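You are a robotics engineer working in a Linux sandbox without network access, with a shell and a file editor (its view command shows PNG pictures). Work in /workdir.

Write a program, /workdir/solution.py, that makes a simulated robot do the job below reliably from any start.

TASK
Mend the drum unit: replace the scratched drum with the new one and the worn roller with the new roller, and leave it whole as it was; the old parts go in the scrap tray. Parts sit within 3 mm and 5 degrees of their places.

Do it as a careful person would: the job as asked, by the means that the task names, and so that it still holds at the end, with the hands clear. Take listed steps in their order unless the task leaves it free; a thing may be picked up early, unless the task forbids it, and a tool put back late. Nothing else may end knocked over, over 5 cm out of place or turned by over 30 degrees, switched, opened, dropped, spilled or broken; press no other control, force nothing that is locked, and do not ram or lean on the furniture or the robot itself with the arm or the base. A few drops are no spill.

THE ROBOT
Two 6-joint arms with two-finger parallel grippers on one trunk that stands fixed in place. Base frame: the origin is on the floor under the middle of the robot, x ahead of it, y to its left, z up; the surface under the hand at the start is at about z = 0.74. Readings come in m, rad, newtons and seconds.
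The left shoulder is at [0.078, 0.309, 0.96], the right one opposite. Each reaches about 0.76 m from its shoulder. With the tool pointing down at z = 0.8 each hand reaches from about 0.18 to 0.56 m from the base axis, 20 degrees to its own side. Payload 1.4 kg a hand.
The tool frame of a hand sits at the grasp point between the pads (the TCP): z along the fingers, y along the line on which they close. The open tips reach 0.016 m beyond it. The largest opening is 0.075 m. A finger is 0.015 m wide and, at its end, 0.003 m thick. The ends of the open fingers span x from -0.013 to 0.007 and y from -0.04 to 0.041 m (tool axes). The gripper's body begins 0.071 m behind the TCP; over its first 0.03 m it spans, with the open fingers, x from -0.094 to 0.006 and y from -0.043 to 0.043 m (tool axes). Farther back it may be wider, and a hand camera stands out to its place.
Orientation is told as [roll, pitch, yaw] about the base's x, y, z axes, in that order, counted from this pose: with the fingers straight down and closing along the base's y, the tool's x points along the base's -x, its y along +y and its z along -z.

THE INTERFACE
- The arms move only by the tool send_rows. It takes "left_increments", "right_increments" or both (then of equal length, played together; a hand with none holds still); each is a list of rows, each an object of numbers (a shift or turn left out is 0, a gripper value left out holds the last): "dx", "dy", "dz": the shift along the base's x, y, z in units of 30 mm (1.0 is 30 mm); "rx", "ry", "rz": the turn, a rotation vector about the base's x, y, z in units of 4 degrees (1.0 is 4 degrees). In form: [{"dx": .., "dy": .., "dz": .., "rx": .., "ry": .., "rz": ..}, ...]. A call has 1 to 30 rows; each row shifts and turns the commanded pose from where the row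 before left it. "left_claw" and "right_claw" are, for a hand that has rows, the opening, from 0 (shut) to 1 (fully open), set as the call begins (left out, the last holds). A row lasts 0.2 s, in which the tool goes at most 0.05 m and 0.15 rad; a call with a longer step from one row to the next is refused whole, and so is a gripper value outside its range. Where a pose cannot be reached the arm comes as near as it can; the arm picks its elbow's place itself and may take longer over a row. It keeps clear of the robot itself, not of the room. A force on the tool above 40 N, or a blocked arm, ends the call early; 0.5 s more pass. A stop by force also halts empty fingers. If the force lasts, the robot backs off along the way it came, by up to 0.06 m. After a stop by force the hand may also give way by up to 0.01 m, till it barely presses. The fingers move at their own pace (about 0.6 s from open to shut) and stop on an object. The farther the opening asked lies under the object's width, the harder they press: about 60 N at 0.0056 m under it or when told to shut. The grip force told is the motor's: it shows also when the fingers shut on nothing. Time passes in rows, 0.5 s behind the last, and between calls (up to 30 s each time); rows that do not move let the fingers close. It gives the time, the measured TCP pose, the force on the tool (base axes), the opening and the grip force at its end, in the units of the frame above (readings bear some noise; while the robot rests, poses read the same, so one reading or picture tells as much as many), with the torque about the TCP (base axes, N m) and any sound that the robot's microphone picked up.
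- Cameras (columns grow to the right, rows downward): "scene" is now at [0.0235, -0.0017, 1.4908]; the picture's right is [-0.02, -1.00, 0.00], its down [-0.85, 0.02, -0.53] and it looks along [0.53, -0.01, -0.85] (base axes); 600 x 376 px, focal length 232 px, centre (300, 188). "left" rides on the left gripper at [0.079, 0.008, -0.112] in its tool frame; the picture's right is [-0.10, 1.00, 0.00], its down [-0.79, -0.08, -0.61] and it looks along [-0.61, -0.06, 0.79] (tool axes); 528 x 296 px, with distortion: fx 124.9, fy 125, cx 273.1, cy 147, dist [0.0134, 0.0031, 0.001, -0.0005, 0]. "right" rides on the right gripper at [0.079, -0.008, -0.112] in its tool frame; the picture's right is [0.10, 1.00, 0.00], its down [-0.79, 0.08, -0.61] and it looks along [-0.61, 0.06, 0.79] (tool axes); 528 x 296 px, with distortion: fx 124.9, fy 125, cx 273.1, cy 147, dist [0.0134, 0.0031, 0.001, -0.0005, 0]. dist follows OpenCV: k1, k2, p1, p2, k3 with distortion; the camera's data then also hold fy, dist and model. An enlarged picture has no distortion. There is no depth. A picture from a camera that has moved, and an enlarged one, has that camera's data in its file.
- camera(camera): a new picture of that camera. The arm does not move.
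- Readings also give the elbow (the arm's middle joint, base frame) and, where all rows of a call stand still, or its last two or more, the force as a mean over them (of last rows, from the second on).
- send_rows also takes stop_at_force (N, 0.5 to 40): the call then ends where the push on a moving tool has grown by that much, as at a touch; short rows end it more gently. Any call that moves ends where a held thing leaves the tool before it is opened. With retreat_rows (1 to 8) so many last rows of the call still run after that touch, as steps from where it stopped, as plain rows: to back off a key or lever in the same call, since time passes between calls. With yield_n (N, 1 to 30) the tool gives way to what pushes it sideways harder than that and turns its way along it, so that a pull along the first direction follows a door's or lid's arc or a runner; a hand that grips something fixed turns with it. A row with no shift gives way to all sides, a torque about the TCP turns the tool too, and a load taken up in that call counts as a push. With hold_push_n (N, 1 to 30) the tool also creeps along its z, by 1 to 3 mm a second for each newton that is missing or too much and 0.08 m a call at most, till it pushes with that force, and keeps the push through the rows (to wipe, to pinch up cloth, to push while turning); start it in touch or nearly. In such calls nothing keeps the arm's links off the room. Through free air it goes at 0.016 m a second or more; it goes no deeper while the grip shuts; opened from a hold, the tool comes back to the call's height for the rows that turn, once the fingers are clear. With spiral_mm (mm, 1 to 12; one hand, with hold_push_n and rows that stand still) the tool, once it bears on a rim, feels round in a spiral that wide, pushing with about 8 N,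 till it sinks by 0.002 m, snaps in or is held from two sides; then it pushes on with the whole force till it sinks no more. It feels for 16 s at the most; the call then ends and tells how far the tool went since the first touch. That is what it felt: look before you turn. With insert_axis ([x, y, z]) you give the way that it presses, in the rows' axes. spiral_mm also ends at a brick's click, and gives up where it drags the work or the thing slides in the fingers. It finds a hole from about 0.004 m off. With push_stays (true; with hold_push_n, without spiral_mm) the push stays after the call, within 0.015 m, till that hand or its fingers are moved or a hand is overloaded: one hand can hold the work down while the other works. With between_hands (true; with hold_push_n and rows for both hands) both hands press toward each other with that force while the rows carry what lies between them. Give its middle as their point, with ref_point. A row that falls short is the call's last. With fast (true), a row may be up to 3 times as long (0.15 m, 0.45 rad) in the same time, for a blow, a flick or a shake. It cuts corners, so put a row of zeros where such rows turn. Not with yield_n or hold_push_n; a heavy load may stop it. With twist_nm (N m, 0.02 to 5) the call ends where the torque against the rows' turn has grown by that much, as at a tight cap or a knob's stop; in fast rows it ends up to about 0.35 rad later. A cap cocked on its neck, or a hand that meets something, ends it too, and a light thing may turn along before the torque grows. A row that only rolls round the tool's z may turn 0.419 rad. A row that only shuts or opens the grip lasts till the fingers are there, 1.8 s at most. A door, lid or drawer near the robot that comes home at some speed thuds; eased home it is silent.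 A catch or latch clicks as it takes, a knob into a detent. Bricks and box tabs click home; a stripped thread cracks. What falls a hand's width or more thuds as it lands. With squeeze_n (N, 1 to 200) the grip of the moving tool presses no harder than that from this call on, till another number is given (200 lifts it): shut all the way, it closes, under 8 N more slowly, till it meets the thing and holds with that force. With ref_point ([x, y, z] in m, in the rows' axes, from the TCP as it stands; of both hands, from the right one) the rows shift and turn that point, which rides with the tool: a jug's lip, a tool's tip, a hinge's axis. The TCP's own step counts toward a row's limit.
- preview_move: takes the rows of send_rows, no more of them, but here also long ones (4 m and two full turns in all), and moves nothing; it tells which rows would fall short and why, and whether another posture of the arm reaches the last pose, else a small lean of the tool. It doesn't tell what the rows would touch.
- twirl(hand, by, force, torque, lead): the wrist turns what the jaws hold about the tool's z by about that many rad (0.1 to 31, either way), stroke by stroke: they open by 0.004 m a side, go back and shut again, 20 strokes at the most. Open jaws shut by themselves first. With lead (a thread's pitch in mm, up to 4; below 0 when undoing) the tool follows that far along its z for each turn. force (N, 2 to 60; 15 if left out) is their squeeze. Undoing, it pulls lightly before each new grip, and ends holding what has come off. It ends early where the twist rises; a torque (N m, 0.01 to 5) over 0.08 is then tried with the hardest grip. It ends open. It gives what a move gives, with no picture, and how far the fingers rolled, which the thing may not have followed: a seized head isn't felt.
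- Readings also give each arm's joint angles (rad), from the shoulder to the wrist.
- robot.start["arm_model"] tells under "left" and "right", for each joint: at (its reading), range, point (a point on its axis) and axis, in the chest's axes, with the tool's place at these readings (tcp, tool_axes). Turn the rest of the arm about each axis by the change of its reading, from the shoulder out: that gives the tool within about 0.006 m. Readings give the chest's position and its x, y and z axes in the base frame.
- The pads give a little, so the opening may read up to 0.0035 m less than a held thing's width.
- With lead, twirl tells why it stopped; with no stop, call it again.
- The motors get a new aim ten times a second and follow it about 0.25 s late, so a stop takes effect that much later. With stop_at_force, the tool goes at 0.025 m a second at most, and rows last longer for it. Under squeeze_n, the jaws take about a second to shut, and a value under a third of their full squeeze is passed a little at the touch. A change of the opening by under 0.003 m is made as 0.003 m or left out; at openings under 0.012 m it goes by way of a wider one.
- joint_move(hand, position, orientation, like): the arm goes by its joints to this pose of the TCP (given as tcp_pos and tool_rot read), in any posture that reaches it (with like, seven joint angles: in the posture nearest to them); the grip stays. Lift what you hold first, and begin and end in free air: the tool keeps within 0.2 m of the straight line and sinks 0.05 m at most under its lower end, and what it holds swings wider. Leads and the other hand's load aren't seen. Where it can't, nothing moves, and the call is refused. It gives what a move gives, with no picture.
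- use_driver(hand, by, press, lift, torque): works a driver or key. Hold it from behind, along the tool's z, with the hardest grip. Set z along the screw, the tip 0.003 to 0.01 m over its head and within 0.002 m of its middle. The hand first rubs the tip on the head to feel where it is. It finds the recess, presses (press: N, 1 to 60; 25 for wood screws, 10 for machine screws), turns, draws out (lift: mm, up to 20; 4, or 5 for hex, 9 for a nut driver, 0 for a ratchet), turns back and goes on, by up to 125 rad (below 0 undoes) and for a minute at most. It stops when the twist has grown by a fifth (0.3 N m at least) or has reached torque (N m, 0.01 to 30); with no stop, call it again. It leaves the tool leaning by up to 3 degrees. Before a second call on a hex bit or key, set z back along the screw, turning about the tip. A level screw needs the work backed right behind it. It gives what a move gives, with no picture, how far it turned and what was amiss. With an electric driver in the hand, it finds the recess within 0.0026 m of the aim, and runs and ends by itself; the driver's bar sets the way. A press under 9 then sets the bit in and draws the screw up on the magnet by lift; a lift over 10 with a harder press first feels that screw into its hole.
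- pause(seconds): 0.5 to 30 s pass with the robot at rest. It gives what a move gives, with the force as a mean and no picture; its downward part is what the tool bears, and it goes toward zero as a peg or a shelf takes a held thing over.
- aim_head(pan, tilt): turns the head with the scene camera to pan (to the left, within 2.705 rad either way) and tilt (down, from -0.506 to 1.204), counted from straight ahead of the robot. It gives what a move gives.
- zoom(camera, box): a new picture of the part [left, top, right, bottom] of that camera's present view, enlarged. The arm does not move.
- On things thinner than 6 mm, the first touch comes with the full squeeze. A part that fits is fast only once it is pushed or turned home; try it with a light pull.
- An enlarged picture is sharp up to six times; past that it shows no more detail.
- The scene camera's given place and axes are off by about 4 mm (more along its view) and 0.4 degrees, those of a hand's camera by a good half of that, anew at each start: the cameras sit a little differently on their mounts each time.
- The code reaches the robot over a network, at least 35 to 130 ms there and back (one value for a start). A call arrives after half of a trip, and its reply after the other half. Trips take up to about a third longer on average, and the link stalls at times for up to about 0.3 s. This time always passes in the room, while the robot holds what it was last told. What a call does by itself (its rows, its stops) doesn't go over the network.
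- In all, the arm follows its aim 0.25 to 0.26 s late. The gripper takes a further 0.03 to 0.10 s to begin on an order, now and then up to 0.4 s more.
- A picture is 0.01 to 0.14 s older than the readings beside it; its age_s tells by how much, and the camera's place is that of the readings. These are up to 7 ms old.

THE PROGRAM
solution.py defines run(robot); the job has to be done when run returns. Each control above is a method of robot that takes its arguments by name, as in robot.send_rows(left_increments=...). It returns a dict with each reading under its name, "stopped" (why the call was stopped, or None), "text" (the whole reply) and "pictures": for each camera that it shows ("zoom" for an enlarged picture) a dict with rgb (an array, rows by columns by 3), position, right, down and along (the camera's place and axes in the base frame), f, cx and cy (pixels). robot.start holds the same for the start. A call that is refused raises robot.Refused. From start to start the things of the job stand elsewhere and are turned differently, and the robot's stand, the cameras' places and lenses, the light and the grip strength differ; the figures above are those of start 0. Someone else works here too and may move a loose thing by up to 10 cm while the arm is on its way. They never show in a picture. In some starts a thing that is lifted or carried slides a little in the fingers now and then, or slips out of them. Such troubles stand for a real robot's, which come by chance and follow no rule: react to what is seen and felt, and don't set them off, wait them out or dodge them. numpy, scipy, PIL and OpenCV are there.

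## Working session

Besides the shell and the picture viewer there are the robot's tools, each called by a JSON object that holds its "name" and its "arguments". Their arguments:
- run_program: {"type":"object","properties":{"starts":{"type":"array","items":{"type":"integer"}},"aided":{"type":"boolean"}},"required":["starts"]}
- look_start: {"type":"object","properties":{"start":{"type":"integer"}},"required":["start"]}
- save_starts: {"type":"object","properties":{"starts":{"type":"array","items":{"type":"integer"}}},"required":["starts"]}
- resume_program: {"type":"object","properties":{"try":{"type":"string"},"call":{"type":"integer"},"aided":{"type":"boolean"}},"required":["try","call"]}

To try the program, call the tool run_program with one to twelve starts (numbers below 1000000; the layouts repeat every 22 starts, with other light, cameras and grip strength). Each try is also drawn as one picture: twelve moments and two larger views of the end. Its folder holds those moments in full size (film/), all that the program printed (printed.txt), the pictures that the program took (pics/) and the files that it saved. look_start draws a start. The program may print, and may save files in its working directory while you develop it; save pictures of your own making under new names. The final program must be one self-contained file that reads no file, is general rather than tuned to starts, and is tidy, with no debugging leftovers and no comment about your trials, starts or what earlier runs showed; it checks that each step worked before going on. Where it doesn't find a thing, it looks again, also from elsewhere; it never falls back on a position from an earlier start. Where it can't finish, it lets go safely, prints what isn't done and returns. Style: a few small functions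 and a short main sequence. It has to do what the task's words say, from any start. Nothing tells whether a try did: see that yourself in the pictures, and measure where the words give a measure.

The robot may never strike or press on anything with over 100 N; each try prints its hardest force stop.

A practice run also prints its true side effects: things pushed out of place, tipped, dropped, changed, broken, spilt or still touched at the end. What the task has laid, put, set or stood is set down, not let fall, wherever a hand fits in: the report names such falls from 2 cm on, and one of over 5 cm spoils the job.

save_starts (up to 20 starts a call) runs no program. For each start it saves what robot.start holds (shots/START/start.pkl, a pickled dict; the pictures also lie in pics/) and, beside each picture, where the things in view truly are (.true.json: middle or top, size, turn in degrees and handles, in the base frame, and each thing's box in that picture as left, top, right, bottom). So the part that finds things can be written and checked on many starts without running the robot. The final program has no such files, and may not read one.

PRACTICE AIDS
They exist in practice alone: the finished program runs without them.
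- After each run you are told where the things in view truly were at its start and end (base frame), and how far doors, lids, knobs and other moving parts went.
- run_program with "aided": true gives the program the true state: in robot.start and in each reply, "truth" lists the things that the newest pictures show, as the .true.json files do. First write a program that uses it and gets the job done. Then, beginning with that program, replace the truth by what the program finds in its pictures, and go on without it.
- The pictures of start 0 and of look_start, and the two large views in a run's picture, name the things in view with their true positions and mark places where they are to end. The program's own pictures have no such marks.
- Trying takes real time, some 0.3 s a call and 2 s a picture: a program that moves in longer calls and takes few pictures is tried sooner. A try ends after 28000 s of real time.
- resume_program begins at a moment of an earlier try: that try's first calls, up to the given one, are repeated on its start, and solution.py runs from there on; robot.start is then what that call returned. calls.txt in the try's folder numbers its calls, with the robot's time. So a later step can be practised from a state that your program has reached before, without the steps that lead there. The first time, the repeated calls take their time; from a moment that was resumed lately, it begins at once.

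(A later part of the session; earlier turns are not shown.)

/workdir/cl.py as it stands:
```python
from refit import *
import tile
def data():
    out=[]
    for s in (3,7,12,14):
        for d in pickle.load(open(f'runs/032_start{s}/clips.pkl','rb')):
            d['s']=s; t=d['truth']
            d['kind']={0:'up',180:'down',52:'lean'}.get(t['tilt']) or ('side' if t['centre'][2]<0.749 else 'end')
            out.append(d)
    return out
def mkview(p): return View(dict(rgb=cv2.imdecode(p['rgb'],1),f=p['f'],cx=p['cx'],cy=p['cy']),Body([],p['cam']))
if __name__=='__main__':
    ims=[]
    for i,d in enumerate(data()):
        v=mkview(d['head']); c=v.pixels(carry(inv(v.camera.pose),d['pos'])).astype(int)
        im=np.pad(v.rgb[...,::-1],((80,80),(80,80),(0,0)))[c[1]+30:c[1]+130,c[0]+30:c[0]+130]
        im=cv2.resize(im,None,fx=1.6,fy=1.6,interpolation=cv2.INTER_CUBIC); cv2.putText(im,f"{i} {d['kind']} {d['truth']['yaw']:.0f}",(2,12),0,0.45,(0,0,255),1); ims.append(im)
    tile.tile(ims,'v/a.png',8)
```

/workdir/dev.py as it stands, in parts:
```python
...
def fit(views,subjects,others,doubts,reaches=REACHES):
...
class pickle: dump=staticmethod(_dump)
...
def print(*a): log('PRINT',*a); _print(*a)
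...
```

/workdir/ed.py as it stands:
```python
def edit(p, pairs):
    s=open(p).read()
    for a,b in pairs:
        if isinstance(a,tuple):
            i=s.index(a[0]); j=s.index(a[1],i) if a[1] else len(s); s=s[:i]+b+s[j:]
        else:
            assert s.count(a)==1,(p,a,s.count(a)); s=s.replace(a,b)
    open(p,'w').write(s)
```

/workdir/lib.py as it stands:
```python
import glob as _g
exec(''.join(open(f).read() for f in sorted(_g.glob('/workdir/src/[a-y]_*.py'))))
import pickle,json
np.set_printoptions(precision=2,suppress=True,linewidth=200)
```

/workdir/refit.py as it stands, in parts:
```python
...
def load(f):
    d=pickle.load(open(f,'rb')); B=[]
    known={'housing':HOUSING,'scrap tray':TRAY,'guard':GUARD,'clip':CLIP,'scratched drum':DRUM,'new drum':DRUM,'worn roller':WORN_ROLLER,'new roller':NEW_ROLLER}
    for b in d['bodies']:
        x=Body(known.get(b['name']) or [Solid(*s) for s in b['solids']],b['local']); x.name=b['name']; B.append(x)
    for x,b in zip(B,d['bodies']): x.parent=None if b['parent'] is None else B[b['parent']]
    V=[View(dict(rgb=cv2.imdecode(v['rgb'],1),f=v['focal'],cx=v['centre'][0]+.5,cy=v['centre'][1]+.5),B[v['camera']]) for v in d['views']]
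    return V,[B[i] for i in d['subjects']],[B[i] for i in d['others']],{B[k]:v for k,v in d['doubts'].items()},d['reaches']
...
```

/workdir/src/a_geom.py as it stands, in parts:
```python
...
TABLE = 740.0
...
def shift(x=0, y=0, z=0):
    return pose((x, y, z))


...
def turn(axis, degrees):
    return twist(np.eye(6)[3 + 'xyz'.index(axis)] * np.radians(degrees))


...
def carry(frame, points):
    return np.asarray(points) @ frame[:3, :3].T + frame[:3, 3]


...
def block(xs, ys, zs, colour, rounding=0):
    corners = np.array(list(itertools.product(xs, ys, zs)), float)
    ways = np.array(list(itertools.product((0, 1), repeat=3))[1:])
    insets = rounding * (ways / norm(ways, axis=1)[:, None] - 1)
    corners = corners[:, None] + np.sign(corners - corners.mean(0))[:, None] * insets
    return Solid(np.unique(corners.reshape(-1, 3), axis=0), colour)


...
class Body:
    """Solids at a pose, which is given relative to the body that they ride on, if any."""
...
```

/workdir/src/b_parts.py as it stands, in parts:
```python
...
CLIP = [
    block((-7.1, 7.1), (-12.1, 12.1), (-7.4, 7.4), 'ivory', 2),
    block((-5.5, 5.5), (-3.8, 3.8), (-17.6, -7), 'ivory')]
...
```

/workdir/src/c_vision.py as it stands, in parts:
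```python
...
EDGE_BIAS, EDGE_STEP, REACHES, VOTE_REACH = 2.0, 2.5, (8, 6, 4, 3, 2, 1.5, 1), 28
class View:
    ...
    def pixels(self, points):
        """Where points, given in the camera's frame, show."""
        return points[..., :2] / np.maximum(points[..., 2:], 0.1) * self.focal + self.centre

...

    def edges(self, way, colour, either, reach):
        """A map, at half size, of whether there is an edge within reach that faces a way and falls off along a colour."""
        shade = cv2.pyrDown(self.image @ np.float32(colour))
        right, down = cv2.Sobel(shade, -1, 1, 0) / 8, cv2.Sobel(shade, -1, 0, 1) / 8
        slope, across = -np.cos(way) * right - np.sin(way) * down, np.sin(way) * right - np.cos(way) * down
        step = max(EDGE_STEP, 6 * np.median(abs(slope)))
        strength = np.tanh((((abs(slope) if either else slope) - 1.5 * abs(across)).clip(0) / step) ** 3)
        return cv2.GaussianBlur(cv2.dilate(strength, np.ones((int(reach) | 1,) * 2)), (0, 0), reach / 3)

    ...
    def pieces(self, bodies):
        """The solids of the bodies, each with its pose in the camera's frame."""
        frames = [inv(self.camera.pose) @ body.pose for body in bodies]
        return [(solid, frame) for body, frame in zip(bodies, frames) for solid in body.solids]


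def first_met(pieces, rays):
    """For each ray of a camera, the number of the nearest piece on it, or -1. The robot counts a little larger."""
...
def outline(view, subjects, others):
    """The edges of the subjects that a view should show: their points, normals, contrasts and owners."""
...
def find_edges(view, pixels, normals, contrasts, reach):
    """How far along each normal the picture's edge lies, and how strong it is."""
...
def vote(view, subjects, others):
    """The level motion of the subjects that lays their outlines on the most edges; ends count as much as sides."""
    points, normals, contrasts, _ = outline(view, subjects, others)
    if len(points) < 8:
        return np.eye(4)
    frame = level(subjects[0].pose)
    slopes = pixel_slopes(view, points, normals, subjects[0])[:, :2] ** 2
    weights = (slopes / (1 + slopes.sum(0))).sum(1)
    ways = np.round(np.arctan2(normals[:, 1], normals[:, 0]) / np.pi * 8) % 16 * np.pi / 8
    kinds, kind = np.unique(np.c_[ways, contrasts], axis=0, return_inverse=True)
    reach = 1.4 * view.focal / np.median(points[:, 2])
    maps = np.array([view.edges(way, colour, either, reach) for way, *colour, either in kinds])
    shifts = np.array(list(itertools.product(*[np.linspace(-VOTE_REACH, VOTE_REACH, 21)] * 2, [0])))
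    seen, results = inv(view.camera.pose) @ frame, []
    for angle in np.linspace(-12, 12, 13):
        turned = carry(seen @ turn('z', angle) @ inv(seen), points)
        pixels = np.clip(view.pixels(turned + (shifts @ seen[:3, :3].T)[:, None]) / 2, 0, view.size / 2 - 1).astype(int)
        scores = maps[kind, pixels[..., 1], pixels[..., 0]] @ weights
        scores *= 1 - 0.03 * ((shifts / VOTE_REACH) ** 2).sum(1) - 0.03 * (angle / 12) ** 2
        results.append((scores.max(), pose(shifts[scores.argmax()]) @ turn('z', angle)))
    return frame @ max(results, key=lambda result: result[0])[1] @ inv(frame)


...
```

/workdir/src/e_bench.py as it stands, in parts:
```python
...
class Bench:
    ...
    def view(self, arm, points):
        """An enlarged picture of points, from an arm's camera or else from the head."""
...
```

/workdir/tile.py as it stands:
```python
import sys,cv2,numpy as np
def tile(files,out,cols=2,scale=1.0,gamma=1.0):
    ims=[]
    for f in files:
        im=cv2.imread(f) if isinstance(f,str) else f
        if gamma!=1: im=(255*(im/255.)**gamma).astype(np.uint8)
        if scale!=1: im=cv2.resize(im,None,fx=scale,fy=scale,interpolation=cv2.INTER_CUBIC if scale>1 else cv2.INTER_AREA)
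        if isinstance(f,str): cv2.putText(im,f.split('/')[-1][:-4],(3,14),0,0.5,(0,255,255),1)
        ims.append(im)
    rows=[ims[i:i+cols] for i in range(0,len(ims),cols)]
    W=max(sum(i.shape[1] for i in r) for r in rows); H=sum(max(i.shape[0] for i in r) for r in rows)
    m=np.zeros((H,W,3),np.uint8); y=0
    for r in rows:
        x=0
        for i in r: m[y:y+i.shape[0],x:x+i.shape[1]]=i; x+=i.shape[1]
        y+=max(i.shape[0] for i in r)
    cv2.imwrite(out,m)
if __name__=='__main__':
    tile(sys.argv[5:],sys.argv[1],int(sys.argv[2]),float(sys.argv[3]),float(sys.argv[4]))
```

View /workdir/v/a.png

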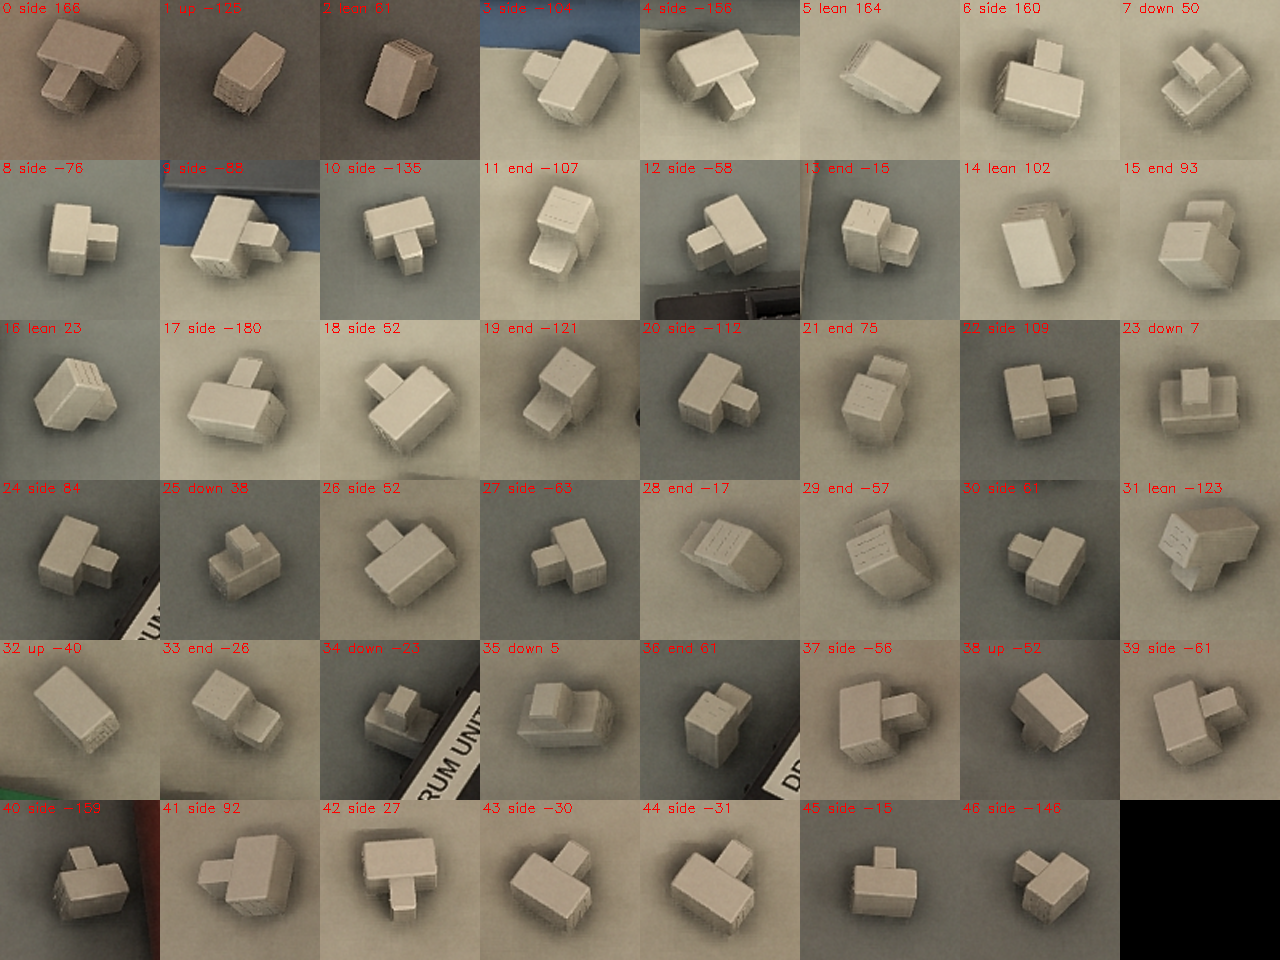

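```bash
cd /workdir; cat > cl2.py <<'E'
from cl import *
import lib,time,functools,sys
G=fit.__globals__
G['View'].edges=functools.cache(G['View'].edges)
RESTS={'up':np.eye(4),'side':turn('y',90),'end':turn('x',90),'lean':turn('x',51),'down':turn('x',180)}
SHARP=[block((-6.8,6.8),(-11.8,11.8),(-7.1,7.1),'ivory'),CLIP[1]]
def creases(view,body):
    P=[];N=[];K=[]
    pcs=view.pieces([Body(SHARP,body.pose)])
    for k,(solid,frame) in enumerate(pcs):
        facing=solid.sides@inv(frame)[:,3]
        for s,e in carry(frame,solid.ends[(facing>0).all(1)]):
            n=int(norm(e-s)*view.focal/s[2]/4+.5); a=(np.arange(n)+.5)/n
            nn=np.cross(s,e)[:2]; P.append(s+(e-s)*a[:,None]); N.append(np.tile(nn/norm(nn),(n,1))); K+=[k]*n
    P=np.vstack(P);N=np.vstack(N); ok=first_met(pcs,P/P[:,2:])==np.array(K)
    return P[ok],N[ok]
def feats(view,body):
    P,N,C,_=outline(view,[body],[]); sc=view.focal/np.median(P[:,2])
    o,s=find_edges(view,view.pixels(P),N,C,3)
    P2,N2=creases(view,body); o2,s2=find_edges(view,view.pixels(P2),N2,np.tile(C[0],(len(P2),1)),3)
    return (o,s,o2,s2)
def hyps(view,p):
    out=[]
    for name,r in RESTS.items():
        cs=carry(r,np.vstack([s.corners for s in CLIP])); mid=(cs.min(0)+cs.max(0))/2
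        for a in range(0,180 if name in('up','down') else 360,20):
            b=Body(CLIP,shift(*p[:2],TABLE)@turn('z',a)@shift(-mid[0],-mid[1],-cs[:,2].min())@r)
            b.local=vote(view,[b],[])@b.local
            m=fit([view],[b],[],{b:(8,8,6,0,0,6)},REACHES[2:])[b]
            out.append((name,m,b.local,feats(view,b)))
    return out
if __name__=='__main__':
    R=[]; t=time.time(); rng=np.random.default_rng(0)
    for i,d in enumerate(data()):
        if i%2!=int(sys.argv[1]): continue
        v=mkview(d['head']); R.append((i,d['kind'],hyps(v,d['pos']+rng.normal(0,5,3))))
    print(time.time()-t); pickle.dump(R,open(f'cl_{sys.argv[1]}.pkl','wb'))
E
export OMP_NUM_THREADS=1 OPENBLAS_NUM_THREADS=1; python3 cl2.py 0 & python3 cl2.py 1; wait
cat > cl3.py <<'E'
import pickle,numpy as np
R=sorted(pickle.load(open('cl_0.pkl','rb'))+pickle.load(open('cl_1.pkl','rb')),key=lambda r:r[0])
def ev(name,f):
    bad=[];mg=[]
    for i,k,H in R:
        s=[(f(h),h[0]) for h in H]; a=max(x for x,n in s if n==k); b=max((x,n) for x,n in s if n!=k); mg.append((a-b[0])/abs(a))
        if b[0]>=a: bad.append((i,k,b[1]))
    print(name,len(bad),np.round(np.percentile(mg,[5,10,25,50]),2),bad[:8])
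ev('match',lambda h:h[1])
g=lambda o,s,T,w:np.tanh((s/T)**2)*np.exp(-.5*(o/w)**2)
for T in(3,6,10):
  for tau in(0.3,0.5):
    for w in (1,1.5):
      ev(f'sum T{T} tau{tau} w{w}',lambda h:(g(*h[3][:2],T,w)-tau).sum())
      ev(f'   +crease',lambda h:(g(*h[3][:2],T,w)-tau).sum()+(g(*h[3][2:],T,w*1.3)-tau).sum())
E
python3 cl3.py
```

```text
Traceback (most recent call last):
Traceback (most recent call last):
  File "/workdir/cl2.py", line 36, in <module>
    v=mkview(d['head']); R.append((i,d['kind'],hyps(v,d['pos']+rng.normal(0,5,3))))
                                               ~~~~^^^^^^^^^^^^^^^^^^^^^^^^^^^^^^
  File "/workdir/cl2.py", line 28, in hyps
    b.local=vote(view,[b],[])@b.local
            ~~~~^^^^^^^^^^^^^
  File "<string>", line 343, in vote
TypeError: unhashable type: 'list'
  File "/workdir/cl2.py", line 36, in <module>
    v=mkview(d['head']); R.append((i,d['kind'],hyps(v,d['pos']+rng.normal(0,5,3))))
                                               ~~~~^^^^^^^^^^^^^^^^^^^^^^^^^^^^^^
  File "/workdir/cl2.py", line 28, in hyps
    b.local=vote(view,[b],[])@b.local
            ~~~~^^^^^^^^^^^^^
  File "<string>", line 343, in vote
TypeError: unhashable type: 'list'
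Traceback (most recent call last):
  File "/workdir/cl3.py", line 2, in <module>
    R=sorted(pickle.load(open('cl_0.pkl','rb'))+pickle.load(open('cl_1.pkl','rb')),key=lambda r:r[0])
                         ~~~~^^^^^^^^^^^^^^^^^
FileNotFoundError: [Errno 2] No such file or directory: 'cl_0.pkl'
```

```bash
cd /workdir; cp -r src bak/src_0400; python3 - <<'E'
from ed import edit
edit('src/c_vision.py',[
("view.edges(way, colour, either, reach) for way, *colour, either in kinds]","view.edges(*kind, reach) for kind in kinds]"),
("""    reach = 1.4 * view.focal / np.median(points[:, 2])
""","""    reach = round(1.4 * view.focal / np.median(points[:, 2]) + 0.01, 1)
"""),
("""    def edges(self, way, colour, either, reach):""","""    def edges(self, way, red, green, blue, either, reach):"""),
("np.float32(colour))","np.float32((red, green, blue)))"),
])
E
export OMP_NUM_THREADS=1 OPENBLAS_NUM_THREADS=1; python3 cl2.py 0 & python3 cl2.py 1; wait; python3 cl3.py
```

```text
39.211904764175415
40.47022533416748
match 9 [-0.03 -0.02  0.04  0.1 ] [(4, 'side', 'end'), (5, 'lean', 'up'), (6, 'side', 'up'), (17, 'side', 'down'), (19, 'end', 'up'), (32, 'up', 'lean'), (41, 'side', 'up'), (42, 'side', 'end')]
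sum T3 tau0.3 w1 3 [0.01 0.1  0.16 0.23] [(19, 'end', 'up'), (23, 'down', 'side'), (32, 'up', 'down')]
   +crease 3 [0.01 0.13 0.18 0.26] [(23, 'down', 'side'), (32, 'up', 'down'), (42, 'side', 'up')]
sum T3 tau0.3 w1.5 2 [0.04 0.07 0.12 0.17] [(23, 'down', 'side'), (32, 'up', 'down')]
   +crease 2 [0.04 0.09 0.14 0.21] [(23, 'down', 'side'), (32, 'up', 'down')]
sum T3 tau0.5 w1 3 [-0.05  0.13  0.21  0.32] [(19, 'end', 'up'), (23, 'down', 'side'), (32, 'up', 'lean')]
   +crease 3 [-0.15  0.15  0.26  0.37] [(23, 'down', 'side'), (32, 'up', 'down'), (42, 'side', 'up')]
sum T3 tau0.5 w1.5 2 [0.03 0.11 0.15 0.23] [(23, 'down', 'side'), (32, 'up', 'down')]
   +crease 3 [0.01 0.13 0.21 0.29] [(23, 'down', 'side'), (32, 'up', 'down'), (42, 'side', 'up')]
sum T6 tau0.3 w1 3 [0.01 0.11 0.2  0.28] [(19, 'end', 'up'), (23, 'down', 'side'), (32, 'up', 'down')]
   +crease 3 [-0.06  0.15  0.25  0.32] [(23, 'down', 'side'), (32, 'up', 'down'), (42, 'side', 'up')]
sum T6 tau0.3 w1.5 2 [0.03 0.1  0.16 0.23] [(23, 'down', 'side'), (32, 'up', 'down')]
   +crease 2 [0.06 0.13 0.21 0.28] [(32, 'up', 'down'), (42, 'side', 'up')]
sum T6 tau0.5 w1 3 [-0.06  0.1   0.28  0.4 ] [(19, 'end', 'up'), (23, 'down', 'side'), (32, 'up', 'down')]
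   +crease 3 [-0.06  0.18  0.34  0.44] [(23, 'down', 'side'), (32, 'up', 'down'), (42, 'side', 'up')]
sum T6 tau0.5 w1.5 4 [-0.02  0.1   0.21  0.33] [(19, 'end', 'up'), (23, 'down', 'side'), (32, 'up', 'down'), (42, 'side', 'up')]
   +crease 2 [0.07 0.17 0.29 0.38] [(32, 'up', 'down'), (42, 'side', 'up')]
sum T10 tau0.3 w1 2 [0.02 0.08 0.22 0.31] [(23, 'down', 'side'), (32, 'up', 'down')]
   +crease 3 [-0.03  0.18  0.29  0.36] [(23, 'down', 'side'), (32, 'up', 'down'), (42, 'side', 'up')]
sum T10 tau0.3 w1.5 4 [-0.02  0.1   0.19  0.28] [(23, 'down', 'side'), (29, 'end', 'lean'), (32, 'up', 'down'), (42, 'side', 'up')]
   +crease 2 [0.1  0.17 0.24 0.35] [(32, 'up', 'down'), (42, 'side', 'up')]
sum T10 tau0.5 w1 4 [-0.09  0.07  0.34  0.51] [(19, 'end', 'up'), (23, 'down', 'side'), (32, 'up', 'down'), (42, 'side', 'up')]
   +crease 3 [-0.09  0.25  0.4   0.57] [(23, 'down', 'side'), (32, 'up', 'down'), (42, 'side', 'up')]
sum T10 tau0.5 w1.5 3 [-0.02  0.13  0.27  0.42] [(23, 'down', 'side'), (32, 'up', 'down'), (42, 'side', 'up')]
   +crease 2 [0.15 0.22 0.36 0.47] [(32, 'up', 'down'), (42, 'side', 'up')]
```

```bash
cd /workdir; for s in 8 9 10 11 13 14 15; do echo "== $s"; grep -E '^    #' runs/029_start$s/log.txt | grep -oE "\['.*" | sed -E 's/[0-9.]+/N/g' | sort | uniq -c | sort -rn | cut -c1-220; done; grep -B3 -A2 -iE 'left the|slip' runs/029_start{9,15}/log.txt | cut -c1-260 | head -50; cat exp_r.py | head -30
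```

```text
== 8
     77 ['stops so far: N, the hardest at N N']
      3 ['heard: pop']
      2 ['right hand out of reach, approached as far as the arm can: row N (row N: the arm would mee']
      2 ['heard: snap', 'stops so far: N, the hardest at N N']
      1 ['stops so far: N, the hardest at N N', 'stopped in row N (right hand): the force on the tool passed its limit at N N (the reading']
      1 ['left hand out of reach, approached as far as the arm can: row N (row N: the arm would meet']
      1 ['heard: snap']
== 9
      1 ['stopped in row N (left hand): the held thing left the tool; the commanded pose is now the ']
      1 ['heard: pop']
== 10
== 11
    270 ['left hand out of reach, approached as far as the arm can: row N (row N: the arm would meet']
     82 ['left hand out of reach, approached as far as the arm can: row N (row N: the arm would meet', 'the right forearm leant on something, up to N N']
     16 ['the right forearm leant on something, up to N N']
      4 ['left hand out of reach, approached as far as the arm can: row N (row N: the arm would me']
      3 ['heard: snap']
      3 ['heard: pop']
      2 ['right hand out of reach, approached as far as the arm can: row N (row N: the arm would mee']
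      1 ['stopped in row N (right hand): the held thing left the tool; the commanded pose is now the']
== 13
== 14
      3 ['heard: pop']
== 15
      3 ['heard: pop']
      2 ['stopped in row N (left hand): the held thing left the tool; the commanded pose is now the ']
runs/029_start9/log.txt-    #66 r t 86.7 p [ 460.1 -126.1  858.1] [10.4 -0.9 13.5] F [-0.3  1.6 -1.5] g 0.0 36 
runs/029_start9/log.txt-    #67 r t 90.5 p [ 243.  -418.1  982.3] [-2.1  0.   2.2] F [ 2.2 -0.9  1.2] g 0.0 36 
runs/029_start9/log.txt-set_down left guard #67
runs/029_start9/log.txt:    #68 l t 92.0 p [417.4 -17.7 877.5] [  2.  -13.7  15.4] F [ 1.1 -1.5 -0.4] g 0.0 39 ['stopped in row 2 (left hand): the held thing left the tool; the commanded pose is now the ']
runs/029_start9/log.txt-    #69 l t 96.8 p [313.8 396.9 877.5] [ -0.4 -11.   16.5] F [2.1 0.6 0.7] g 0.0 39 
runs/029_start9/log.txt:PRINT guard: the guard slipped out
runs/029_start9/log.txt-    #70 l t 97.6 p [313.8 396.9 877.6] [ -0.3 -10.9  16.5] F [1.6 1.4 0.1] g 0.0 39 
runs/029_start9/log.txt-    #71 l t 100.3 p [243.  404.2 982. ] [-1.3  3.   4.2] F [ 1.1  0.3 -1.3] g 0.0 39 
--
runs/029_start15/log.txt-    #74 r t 100.6 p [ 251.9 -417.   980. ] [2.4 0.6 2.5] F [ 3.3 -1.2  1.4] g 0.0 43 
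runs/029_start15/log.txt-set_down left guard #74
runs/029_start15/log.txt-    #75 l t 101.6 p [505.8  26.1 882.9] [ -3.4 -25.8  18.1] F [-3.   2.  -2.2] g 58.8 59 
runs/029_start15/log.txt:    #76 l t 103.9 p [427.9   2.  886.9] [ -3.3 -25.4  17.8] F [ 0.5 -1.3  0.9] g 0.0 46 ['stopped in row 6 (left hand): the held thing left the tool; the commanded pose is now the ']
runs/029_start15/log.txt:PRINT guard: the guard slipped out
runs/029_start15/log.txt-    #77 l t 104.7 p [428.    1.9 887.4] [ -3.3 -25.4  17.8] F [-0.2  1.  -0.4] g 0.0 45 
runs/029_start15/log.txt-    #78 l t 110.0 p [248.  420.1 980.9] [ 0.6 -2.2  2.6] F [2.2 0.6 1.7] g 0.0 45 
--
runs/029_start15/log.txt-    #623 l t 691.5 p [415.1 354.3 791.6] [  2.3 -10.5 -73.3] F [ 0.6  0.3 -2.5] g 23.5 18 
runs/029_start15/log.txt-    #624 l t 692.2 p [414.7 354.3 791.6] [  2.2 -10.4 -73.7] F [ 0.  -1.  -2.4] g 22.8 56 
runs/029_start15/log.txt-   grip [ -0.9   0.   13.5   0.  -10.    0. ] 24.2
runs/029_start15/log.txt:    #625 l t 693.6 p [413.5 353.  864. ] [  2.1 -10.4 -73.4] F [-1.1  0.2 -1.2] g 0.0 40 ['stopped in row 3 (left hand): the held thing left the tool; the commanded pose is now the ']
runs/029_start15/log.txt-    #626 l t 696.0 p [445.2 146.2 865.3] [  2.  -11.8 -73. ] F [-3.4  2.3 -1.3] g 0.0 41 
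runs/029_start15/log.txt:PRINT clip: the clip slipped out
runs/029_start15/log.txt-    #627 l t 696.7 p [445.2 146.7 865.6] [  2.  -11.8 -73. ] F [-3.   0.7 -1. ] g 0.0 40 
runs/029_start15/log.txt-    #628 l t 700.5 p [246.4 423.4 979.4] [ 1.4 -2.1  2.4] F [2.2 1.1 0.6] g 0.0 41 
def run(robot):
    rd=dict(robot.start); L,R=[Arm(robot,n,rd) for n in('left','right')]
    rng=np.random.default_rng(1); out=[]
    def rows(steps): return [dict(zip(('dx', 'dy', 'dz', 'rx', 'ry', 'rz'), [*s[:3] / 30, *np.degrees(s[3:]) / 4])) for s in steps]
    L.travel(L.home,gap=40); R.travel(R.home,gap=0)
    for k in range(10):
        while True:
            T=shift(rng.uniform(350,520),rng.uniform(-100,40),rng.uniform(880,900))@turn('z',rng.uniform(0,360))@turn('y',rng.uniform(0,25))@turn('z',rng.uniform(0,360))@DOWN
            if R.margin(T)>0.2: break
        R.travel(T); n=0
        while n<16:
            G=shift(*(T[:3,3]+(rng.uniform(-60,60),0,rng.uniform(0,90))))@turn('z',rng.uniform(0,360))@turn('y',rng.uniform(0,25))@turn('z',rng.uniform(0,360))@DOWN
            S=shift(0,300,0)@G
            if min(L.margin(G),L.margin(S))<0.15: continue
            n+=1
            path=[L.forward(j) for j in np.linspace(L.joints(L.told),L.joints(S),8)]+[G]
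            r=robot.preview_move(left_increments=rows([between(*p) for p in zip(path,path[1:])]))['text']
            out.append((R.told,G,r))
            if len(out)<5: _print(r[:250])
    _pd(out,open('probe.pkl','wb'))
```

```bash
cd /workdir; grep -nE 'leant' runs/029_start11/log.txt | head -3 | cut -c1-420; grep -nE 'would meet' runs/029_start11/log.txt | head -3 | cut -c1-420;  grep -B4 -A3 -nE 'passed its|would me' runs/029_start8/log.txt | cut -c1-330; cat runs/030_start11/printed.txt | head -30 | cut -c1-400; cat exp_k.py | head -30
```

```text
203:    #201 l t 246.3 p [404.3 132.1 857.2] [  2.6 -24.9 -54.2] F [0.7 0.6 1.7] g 72.4 0 ['left hand out of reach, approached as far as the arm can: row 2 (row 2: the arm would meet', 'the right forearm leant on something, up to 5 N']
250:    #247 l t 313.7 p [404.4 135.8 880.4] [  3.  -24.5 -54. ] F [-2.8  5.5  1.8] g 72.1 0 ['the right forearm leant on something, up to 5 N']
251:    #248 l t 314.5 p [405.9 133.5 879.1] [  3.1 -25.1 -54.3] F [1.3 7.  4.7] g 71.7 0 ['the right forearm leant on something, up to 7 N']
57:    #55 l t 72.0 p [397.  135.3 878.5] [  0.  -24.7 -50.4] F [-4.3  2.4 -0.6] g 72.1 0 ['left hand out of reach, approached as far as the arm can: row 1 (row 1: the arm would meet']
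58:    #56 l t 72.8 p [397.3 134.4 878.8] [  0.  -24.8 -50.5] F [-0.5  1.7 -1.5] g 72.1 0 ['left hand out of reach, approached as far as the arm can: row 1 (row 1: the arm would meet']
59:    #57 l t 73.5 p [397.3 134.4 878.6] [  0.  -24.8 -50.5] F [ 0.2 -0.3 -0.3] g 72.1 0 ['left hand out of reach, approached as far as the arm can: row 1 (row 1: the arm would meet']
174-  f052 #163 v2 H82 c93 od82 wr43 | hand[-1.2 -1.6 0.6 -0.4 -0.2 -0.3] H[0 0 0 0 0 0] | at [499.4 -74.9 740 -59.4] H-true[3.6 1.2 0 0.6]
175-    #164 l t 239.5 p [417.   29.3 834.1] [ -2.4  -9.5 -60.8] F [ 2.7 -0.8  1.2] g 35.9 0 
176-  f053 #166 v1 H83 c70 od63 wr29 | H[0.2 0.2 0 0 0 0] | at [499.6 -75 740 -59.4] H-true[3.8 1.1 0 0.6]
177-  f054 #167 v3 H92 c93 od63 wr29 | hand[0.4 0.7 -0.1 0 0 -0.2] H[0 0 0 0 0 0] | at [499.7 -75 740 -59.4] H-true[3.9 1.1 0 0.6]
178:    #168 l t 242.7 p [416.8  29.1 828.2] [ -2.5  -9.4 -60.8] F [-2.   1.7  0.6] g 35.9 0 ['left hand out of reach, approached as far as the arm can: row 2 (row 2: the arm would meet']
179-    #169 l t 243.7 p [416.4  29.2 824. ] [ -2.7  -9.7 -61.1] F [-0.5  0.2  0.9] g 35.9 0 
180-    #170 l t 244.7 p [416.4  29.2 824. ] [ -2.7  -9.7 -61.1] F [-0.1  0.3  0.9] g 35.9 0 
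181-    #171 l t 245.8 p [416.4  29.2 824. ] [ -2.7  -9.7 -61.1] F [-0.4 -0.4  1.7] g 35.9 0 
--
187-    #177 l t 252.3 p [416.8  28.  824.1] [ -2.7  -9.8 -61.1] F [ 1.5 -1.2  0.4] g 22.9 22 
188-    #178 l t 255.2 p [415.7  29.  846.6] [ -2.8  -9.4 -61.1] F [-0.1  1.2 -1.9] g 22.9 22 ['heard: pop']
189-    #179 l t 256.0 p [416.5  28.6 847.2] [ -2.5  -9.5 -61.2] F [-0.2  0.3 -1.7] g 22.9 54 
190-   grip [ -0.9   0.   13.5   0.  -10.    0. ] 24.2
191:    #180 r t 258.2 p [527.8 -88.  789.7] [  0.4 -22.   30.5] F [-2.4 -1.1  5. ] g 0.0 43 ['right hand out of reach, approached as far as the arm can: row 8 (row 8: the arm would mee']
192:    #181 r t 259.1 p [527.8 -88.  789.8] [  0.4 -22.   30.5] F [-3.1 -1.4  6.1] g 0.0 43 ['right hand out of reach, approached as far as the arm can: row 1 (row 1: the arm would mee']
193-    #182 r t 262.9 p [ 245.9 -418.   975.3] [0.2 2.6 0.7] F [ 2.8 -1.5  0.7] g 0.0 43 
194-set_down left clip #182
195-    #183 l t 263.8 p [416.4  28.1 865.8] [ -2.5  -9.6 -61.2] F [-2.7  1.7 -1.6] g 22.9 54 
--
618-    #533 r t 688.7 p [ 545.5 -196.2  830.2] [  2.1   6.3 119.9] F [4.  2.6 7.1] g 0.0 42 
619-    #534 r t 690.9 p [ 543.  -195.1  826.8] [  2.2   6.  120.1] F [ 1.2  1.3 16.4] g 0.0 42 
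620-    #535 r t 692.7 p [ 540.3 -195.2  822.7] [  2.8   5.9 120.2] F [-2.  -1.  25.2] g 0.0 42 
621-    #536 r t 694.6 p [ 538.5 -196.2  817.1] [  2.9   5.9 120.2] F [ 2.2  0.7 32.9] g 0.0 42 
622:    #537 r t 695.9 p [ 546.5 -199.8  828.6] [  1.3   9.  120.1] F [-2.6  0.2 12. ] g 0.4 2 ['stops so far: 1, the hardest at 44 N', 'stopped in row 4 (right hand): the force on the tool passed its limit at 44 N (the reading']
623-    #538 r t 696.7 p [ 545.8 -198.2  828.1] [  1.9   6.4 119.9] F [-3.8  0.1 11.6] g 0.4 3 ['stops so far: 1, the hardest at 44 N']
624-    #539 r t 698.0 p [ 537.4 -193.8  847.3] [  3.6   3.7 120. ] F [-0.2 -0.4 -1. ] g 0.0 0 ['stops so far: 1, the hardest at 44 N']
625-    #540 r t 703.0 p [ 248.6 -420.2  980.3] [-0.1  0.7  1.1] F [ 1.5 -1.4  0.9] g 0.0 0 ['stops so far: 1, the hardest at 44 N']
left [0.3974, 0.1344, 0.8789] [0.0, -0.433, -0.881] [0.141, 0.2639, 1.2151] [0.421, 0.262, 0.0, 1.951, 0.538, 1.384, -0.422]
right [0.3275, 0.0281, 0.782] [0.141, 0.021, -0.917] [0.1871, -0.1729, 1.17] [0.782, 0.649, 0.0, 1.806, 0.545, 1.567, 1.702]
clock: 73.5
left_tcp_pos: [0.3973, 0.134, 0.8783]
left_tool_rot: [0.0, -0.433, -0.883]
left_wrist_force: [-0.7, 1.7, 0.6]
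left_torque: [0.05, -0.02, -0.03]
left_finger_gap: 0.0721
left_finger_force: 0.0
left_joint angles: [0.422, 0.264, 0.0, 1.951, 0.536, 1.384, -0.422]
left_elbow: [0.141, 0.2639, 1.2151]
left hand out of reach, approached as far as the arm can: row 1 (row 1: the arm would meet th
{'dz': -1} left hand would fall short: row 1 (row 1: the arm would meet the other arm; short by 0.03 m and 0.0 rad; no clear posture reaches the last pose from here; it does with the tool turned by [-0.157, 0.192, -0.105] rad about the base axes)
{'dx': -1} left hand would fall short: row 1 (row 1: the arm would meet the other arm; short by 0.03 m and 0.0 rad; another posture of the arm reaches the last pose)
{'dy': 1} every row is in reach
{'dy': -1} left hand would fall short: row 1 (row 1: the arm would meet the other arm; short by 0.03 m and 0.0 rad; no clear posture reaches the last pose from here; it does with the tool turned by [-0.297, 0.367, -0.227] rad about the base axes)
{'rz': 2} every row is in reach
{'rz': -2} left hand would fall short: row 1 (row 1: the arm would meet the other arm; short by 0.0 m and 0.14 rad; no clear posture reaches the last pose from here; it does with the tool turned by [-0.122, 0.209, -0.105] rad about the base axes)
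{'ry': 2} every row is in reach
{'ry': -2} left hand would fall short: row 1 (row 1: the arm would meet the other arm; short by 0.0 m and 0.14 rad; no clear posture reaches the last pose from here; it does with the tool turned by [-0.14, 0.192, -0.122] rad about the base axes)

def _run(robot):
    bench=Bench(robot); data=[]
    for arm in bench.arms: arm.travel(arm.home,gap=0)
    for arm,ax in ((bench.arms[1],turn('x',25)),(bench.arms[1],turn('y',-25)),(bench.arms[1],turn('y',20)@turn('x',-15)@turn('z',60))):
        T=shift(330,-200,TABLE+45)@ax@DOWN
        arm.travel(shift(z=50)@T); arm.settle(T); data.append([]); cum=np.zeros(6); aim=arm.told
        for k,dz in enumerate([-12,-10,-4,-4,-4,-4,-4,-4,-4,-4,-4]):
            r=arm.step([0,0,dz],pace=4,after=[STILL]*2); aim=shift(z=dz)@aim
            data[-1].append((aim,arm.told,np.r_[arm.read('wrist_force'),arm.read('torque')],arm.read('joint angles')))
            if r['stopped'] or arm.force()>26: break
        arm.step([0,0,60])
    _pd(data,open('k.pkl','wb'))
```

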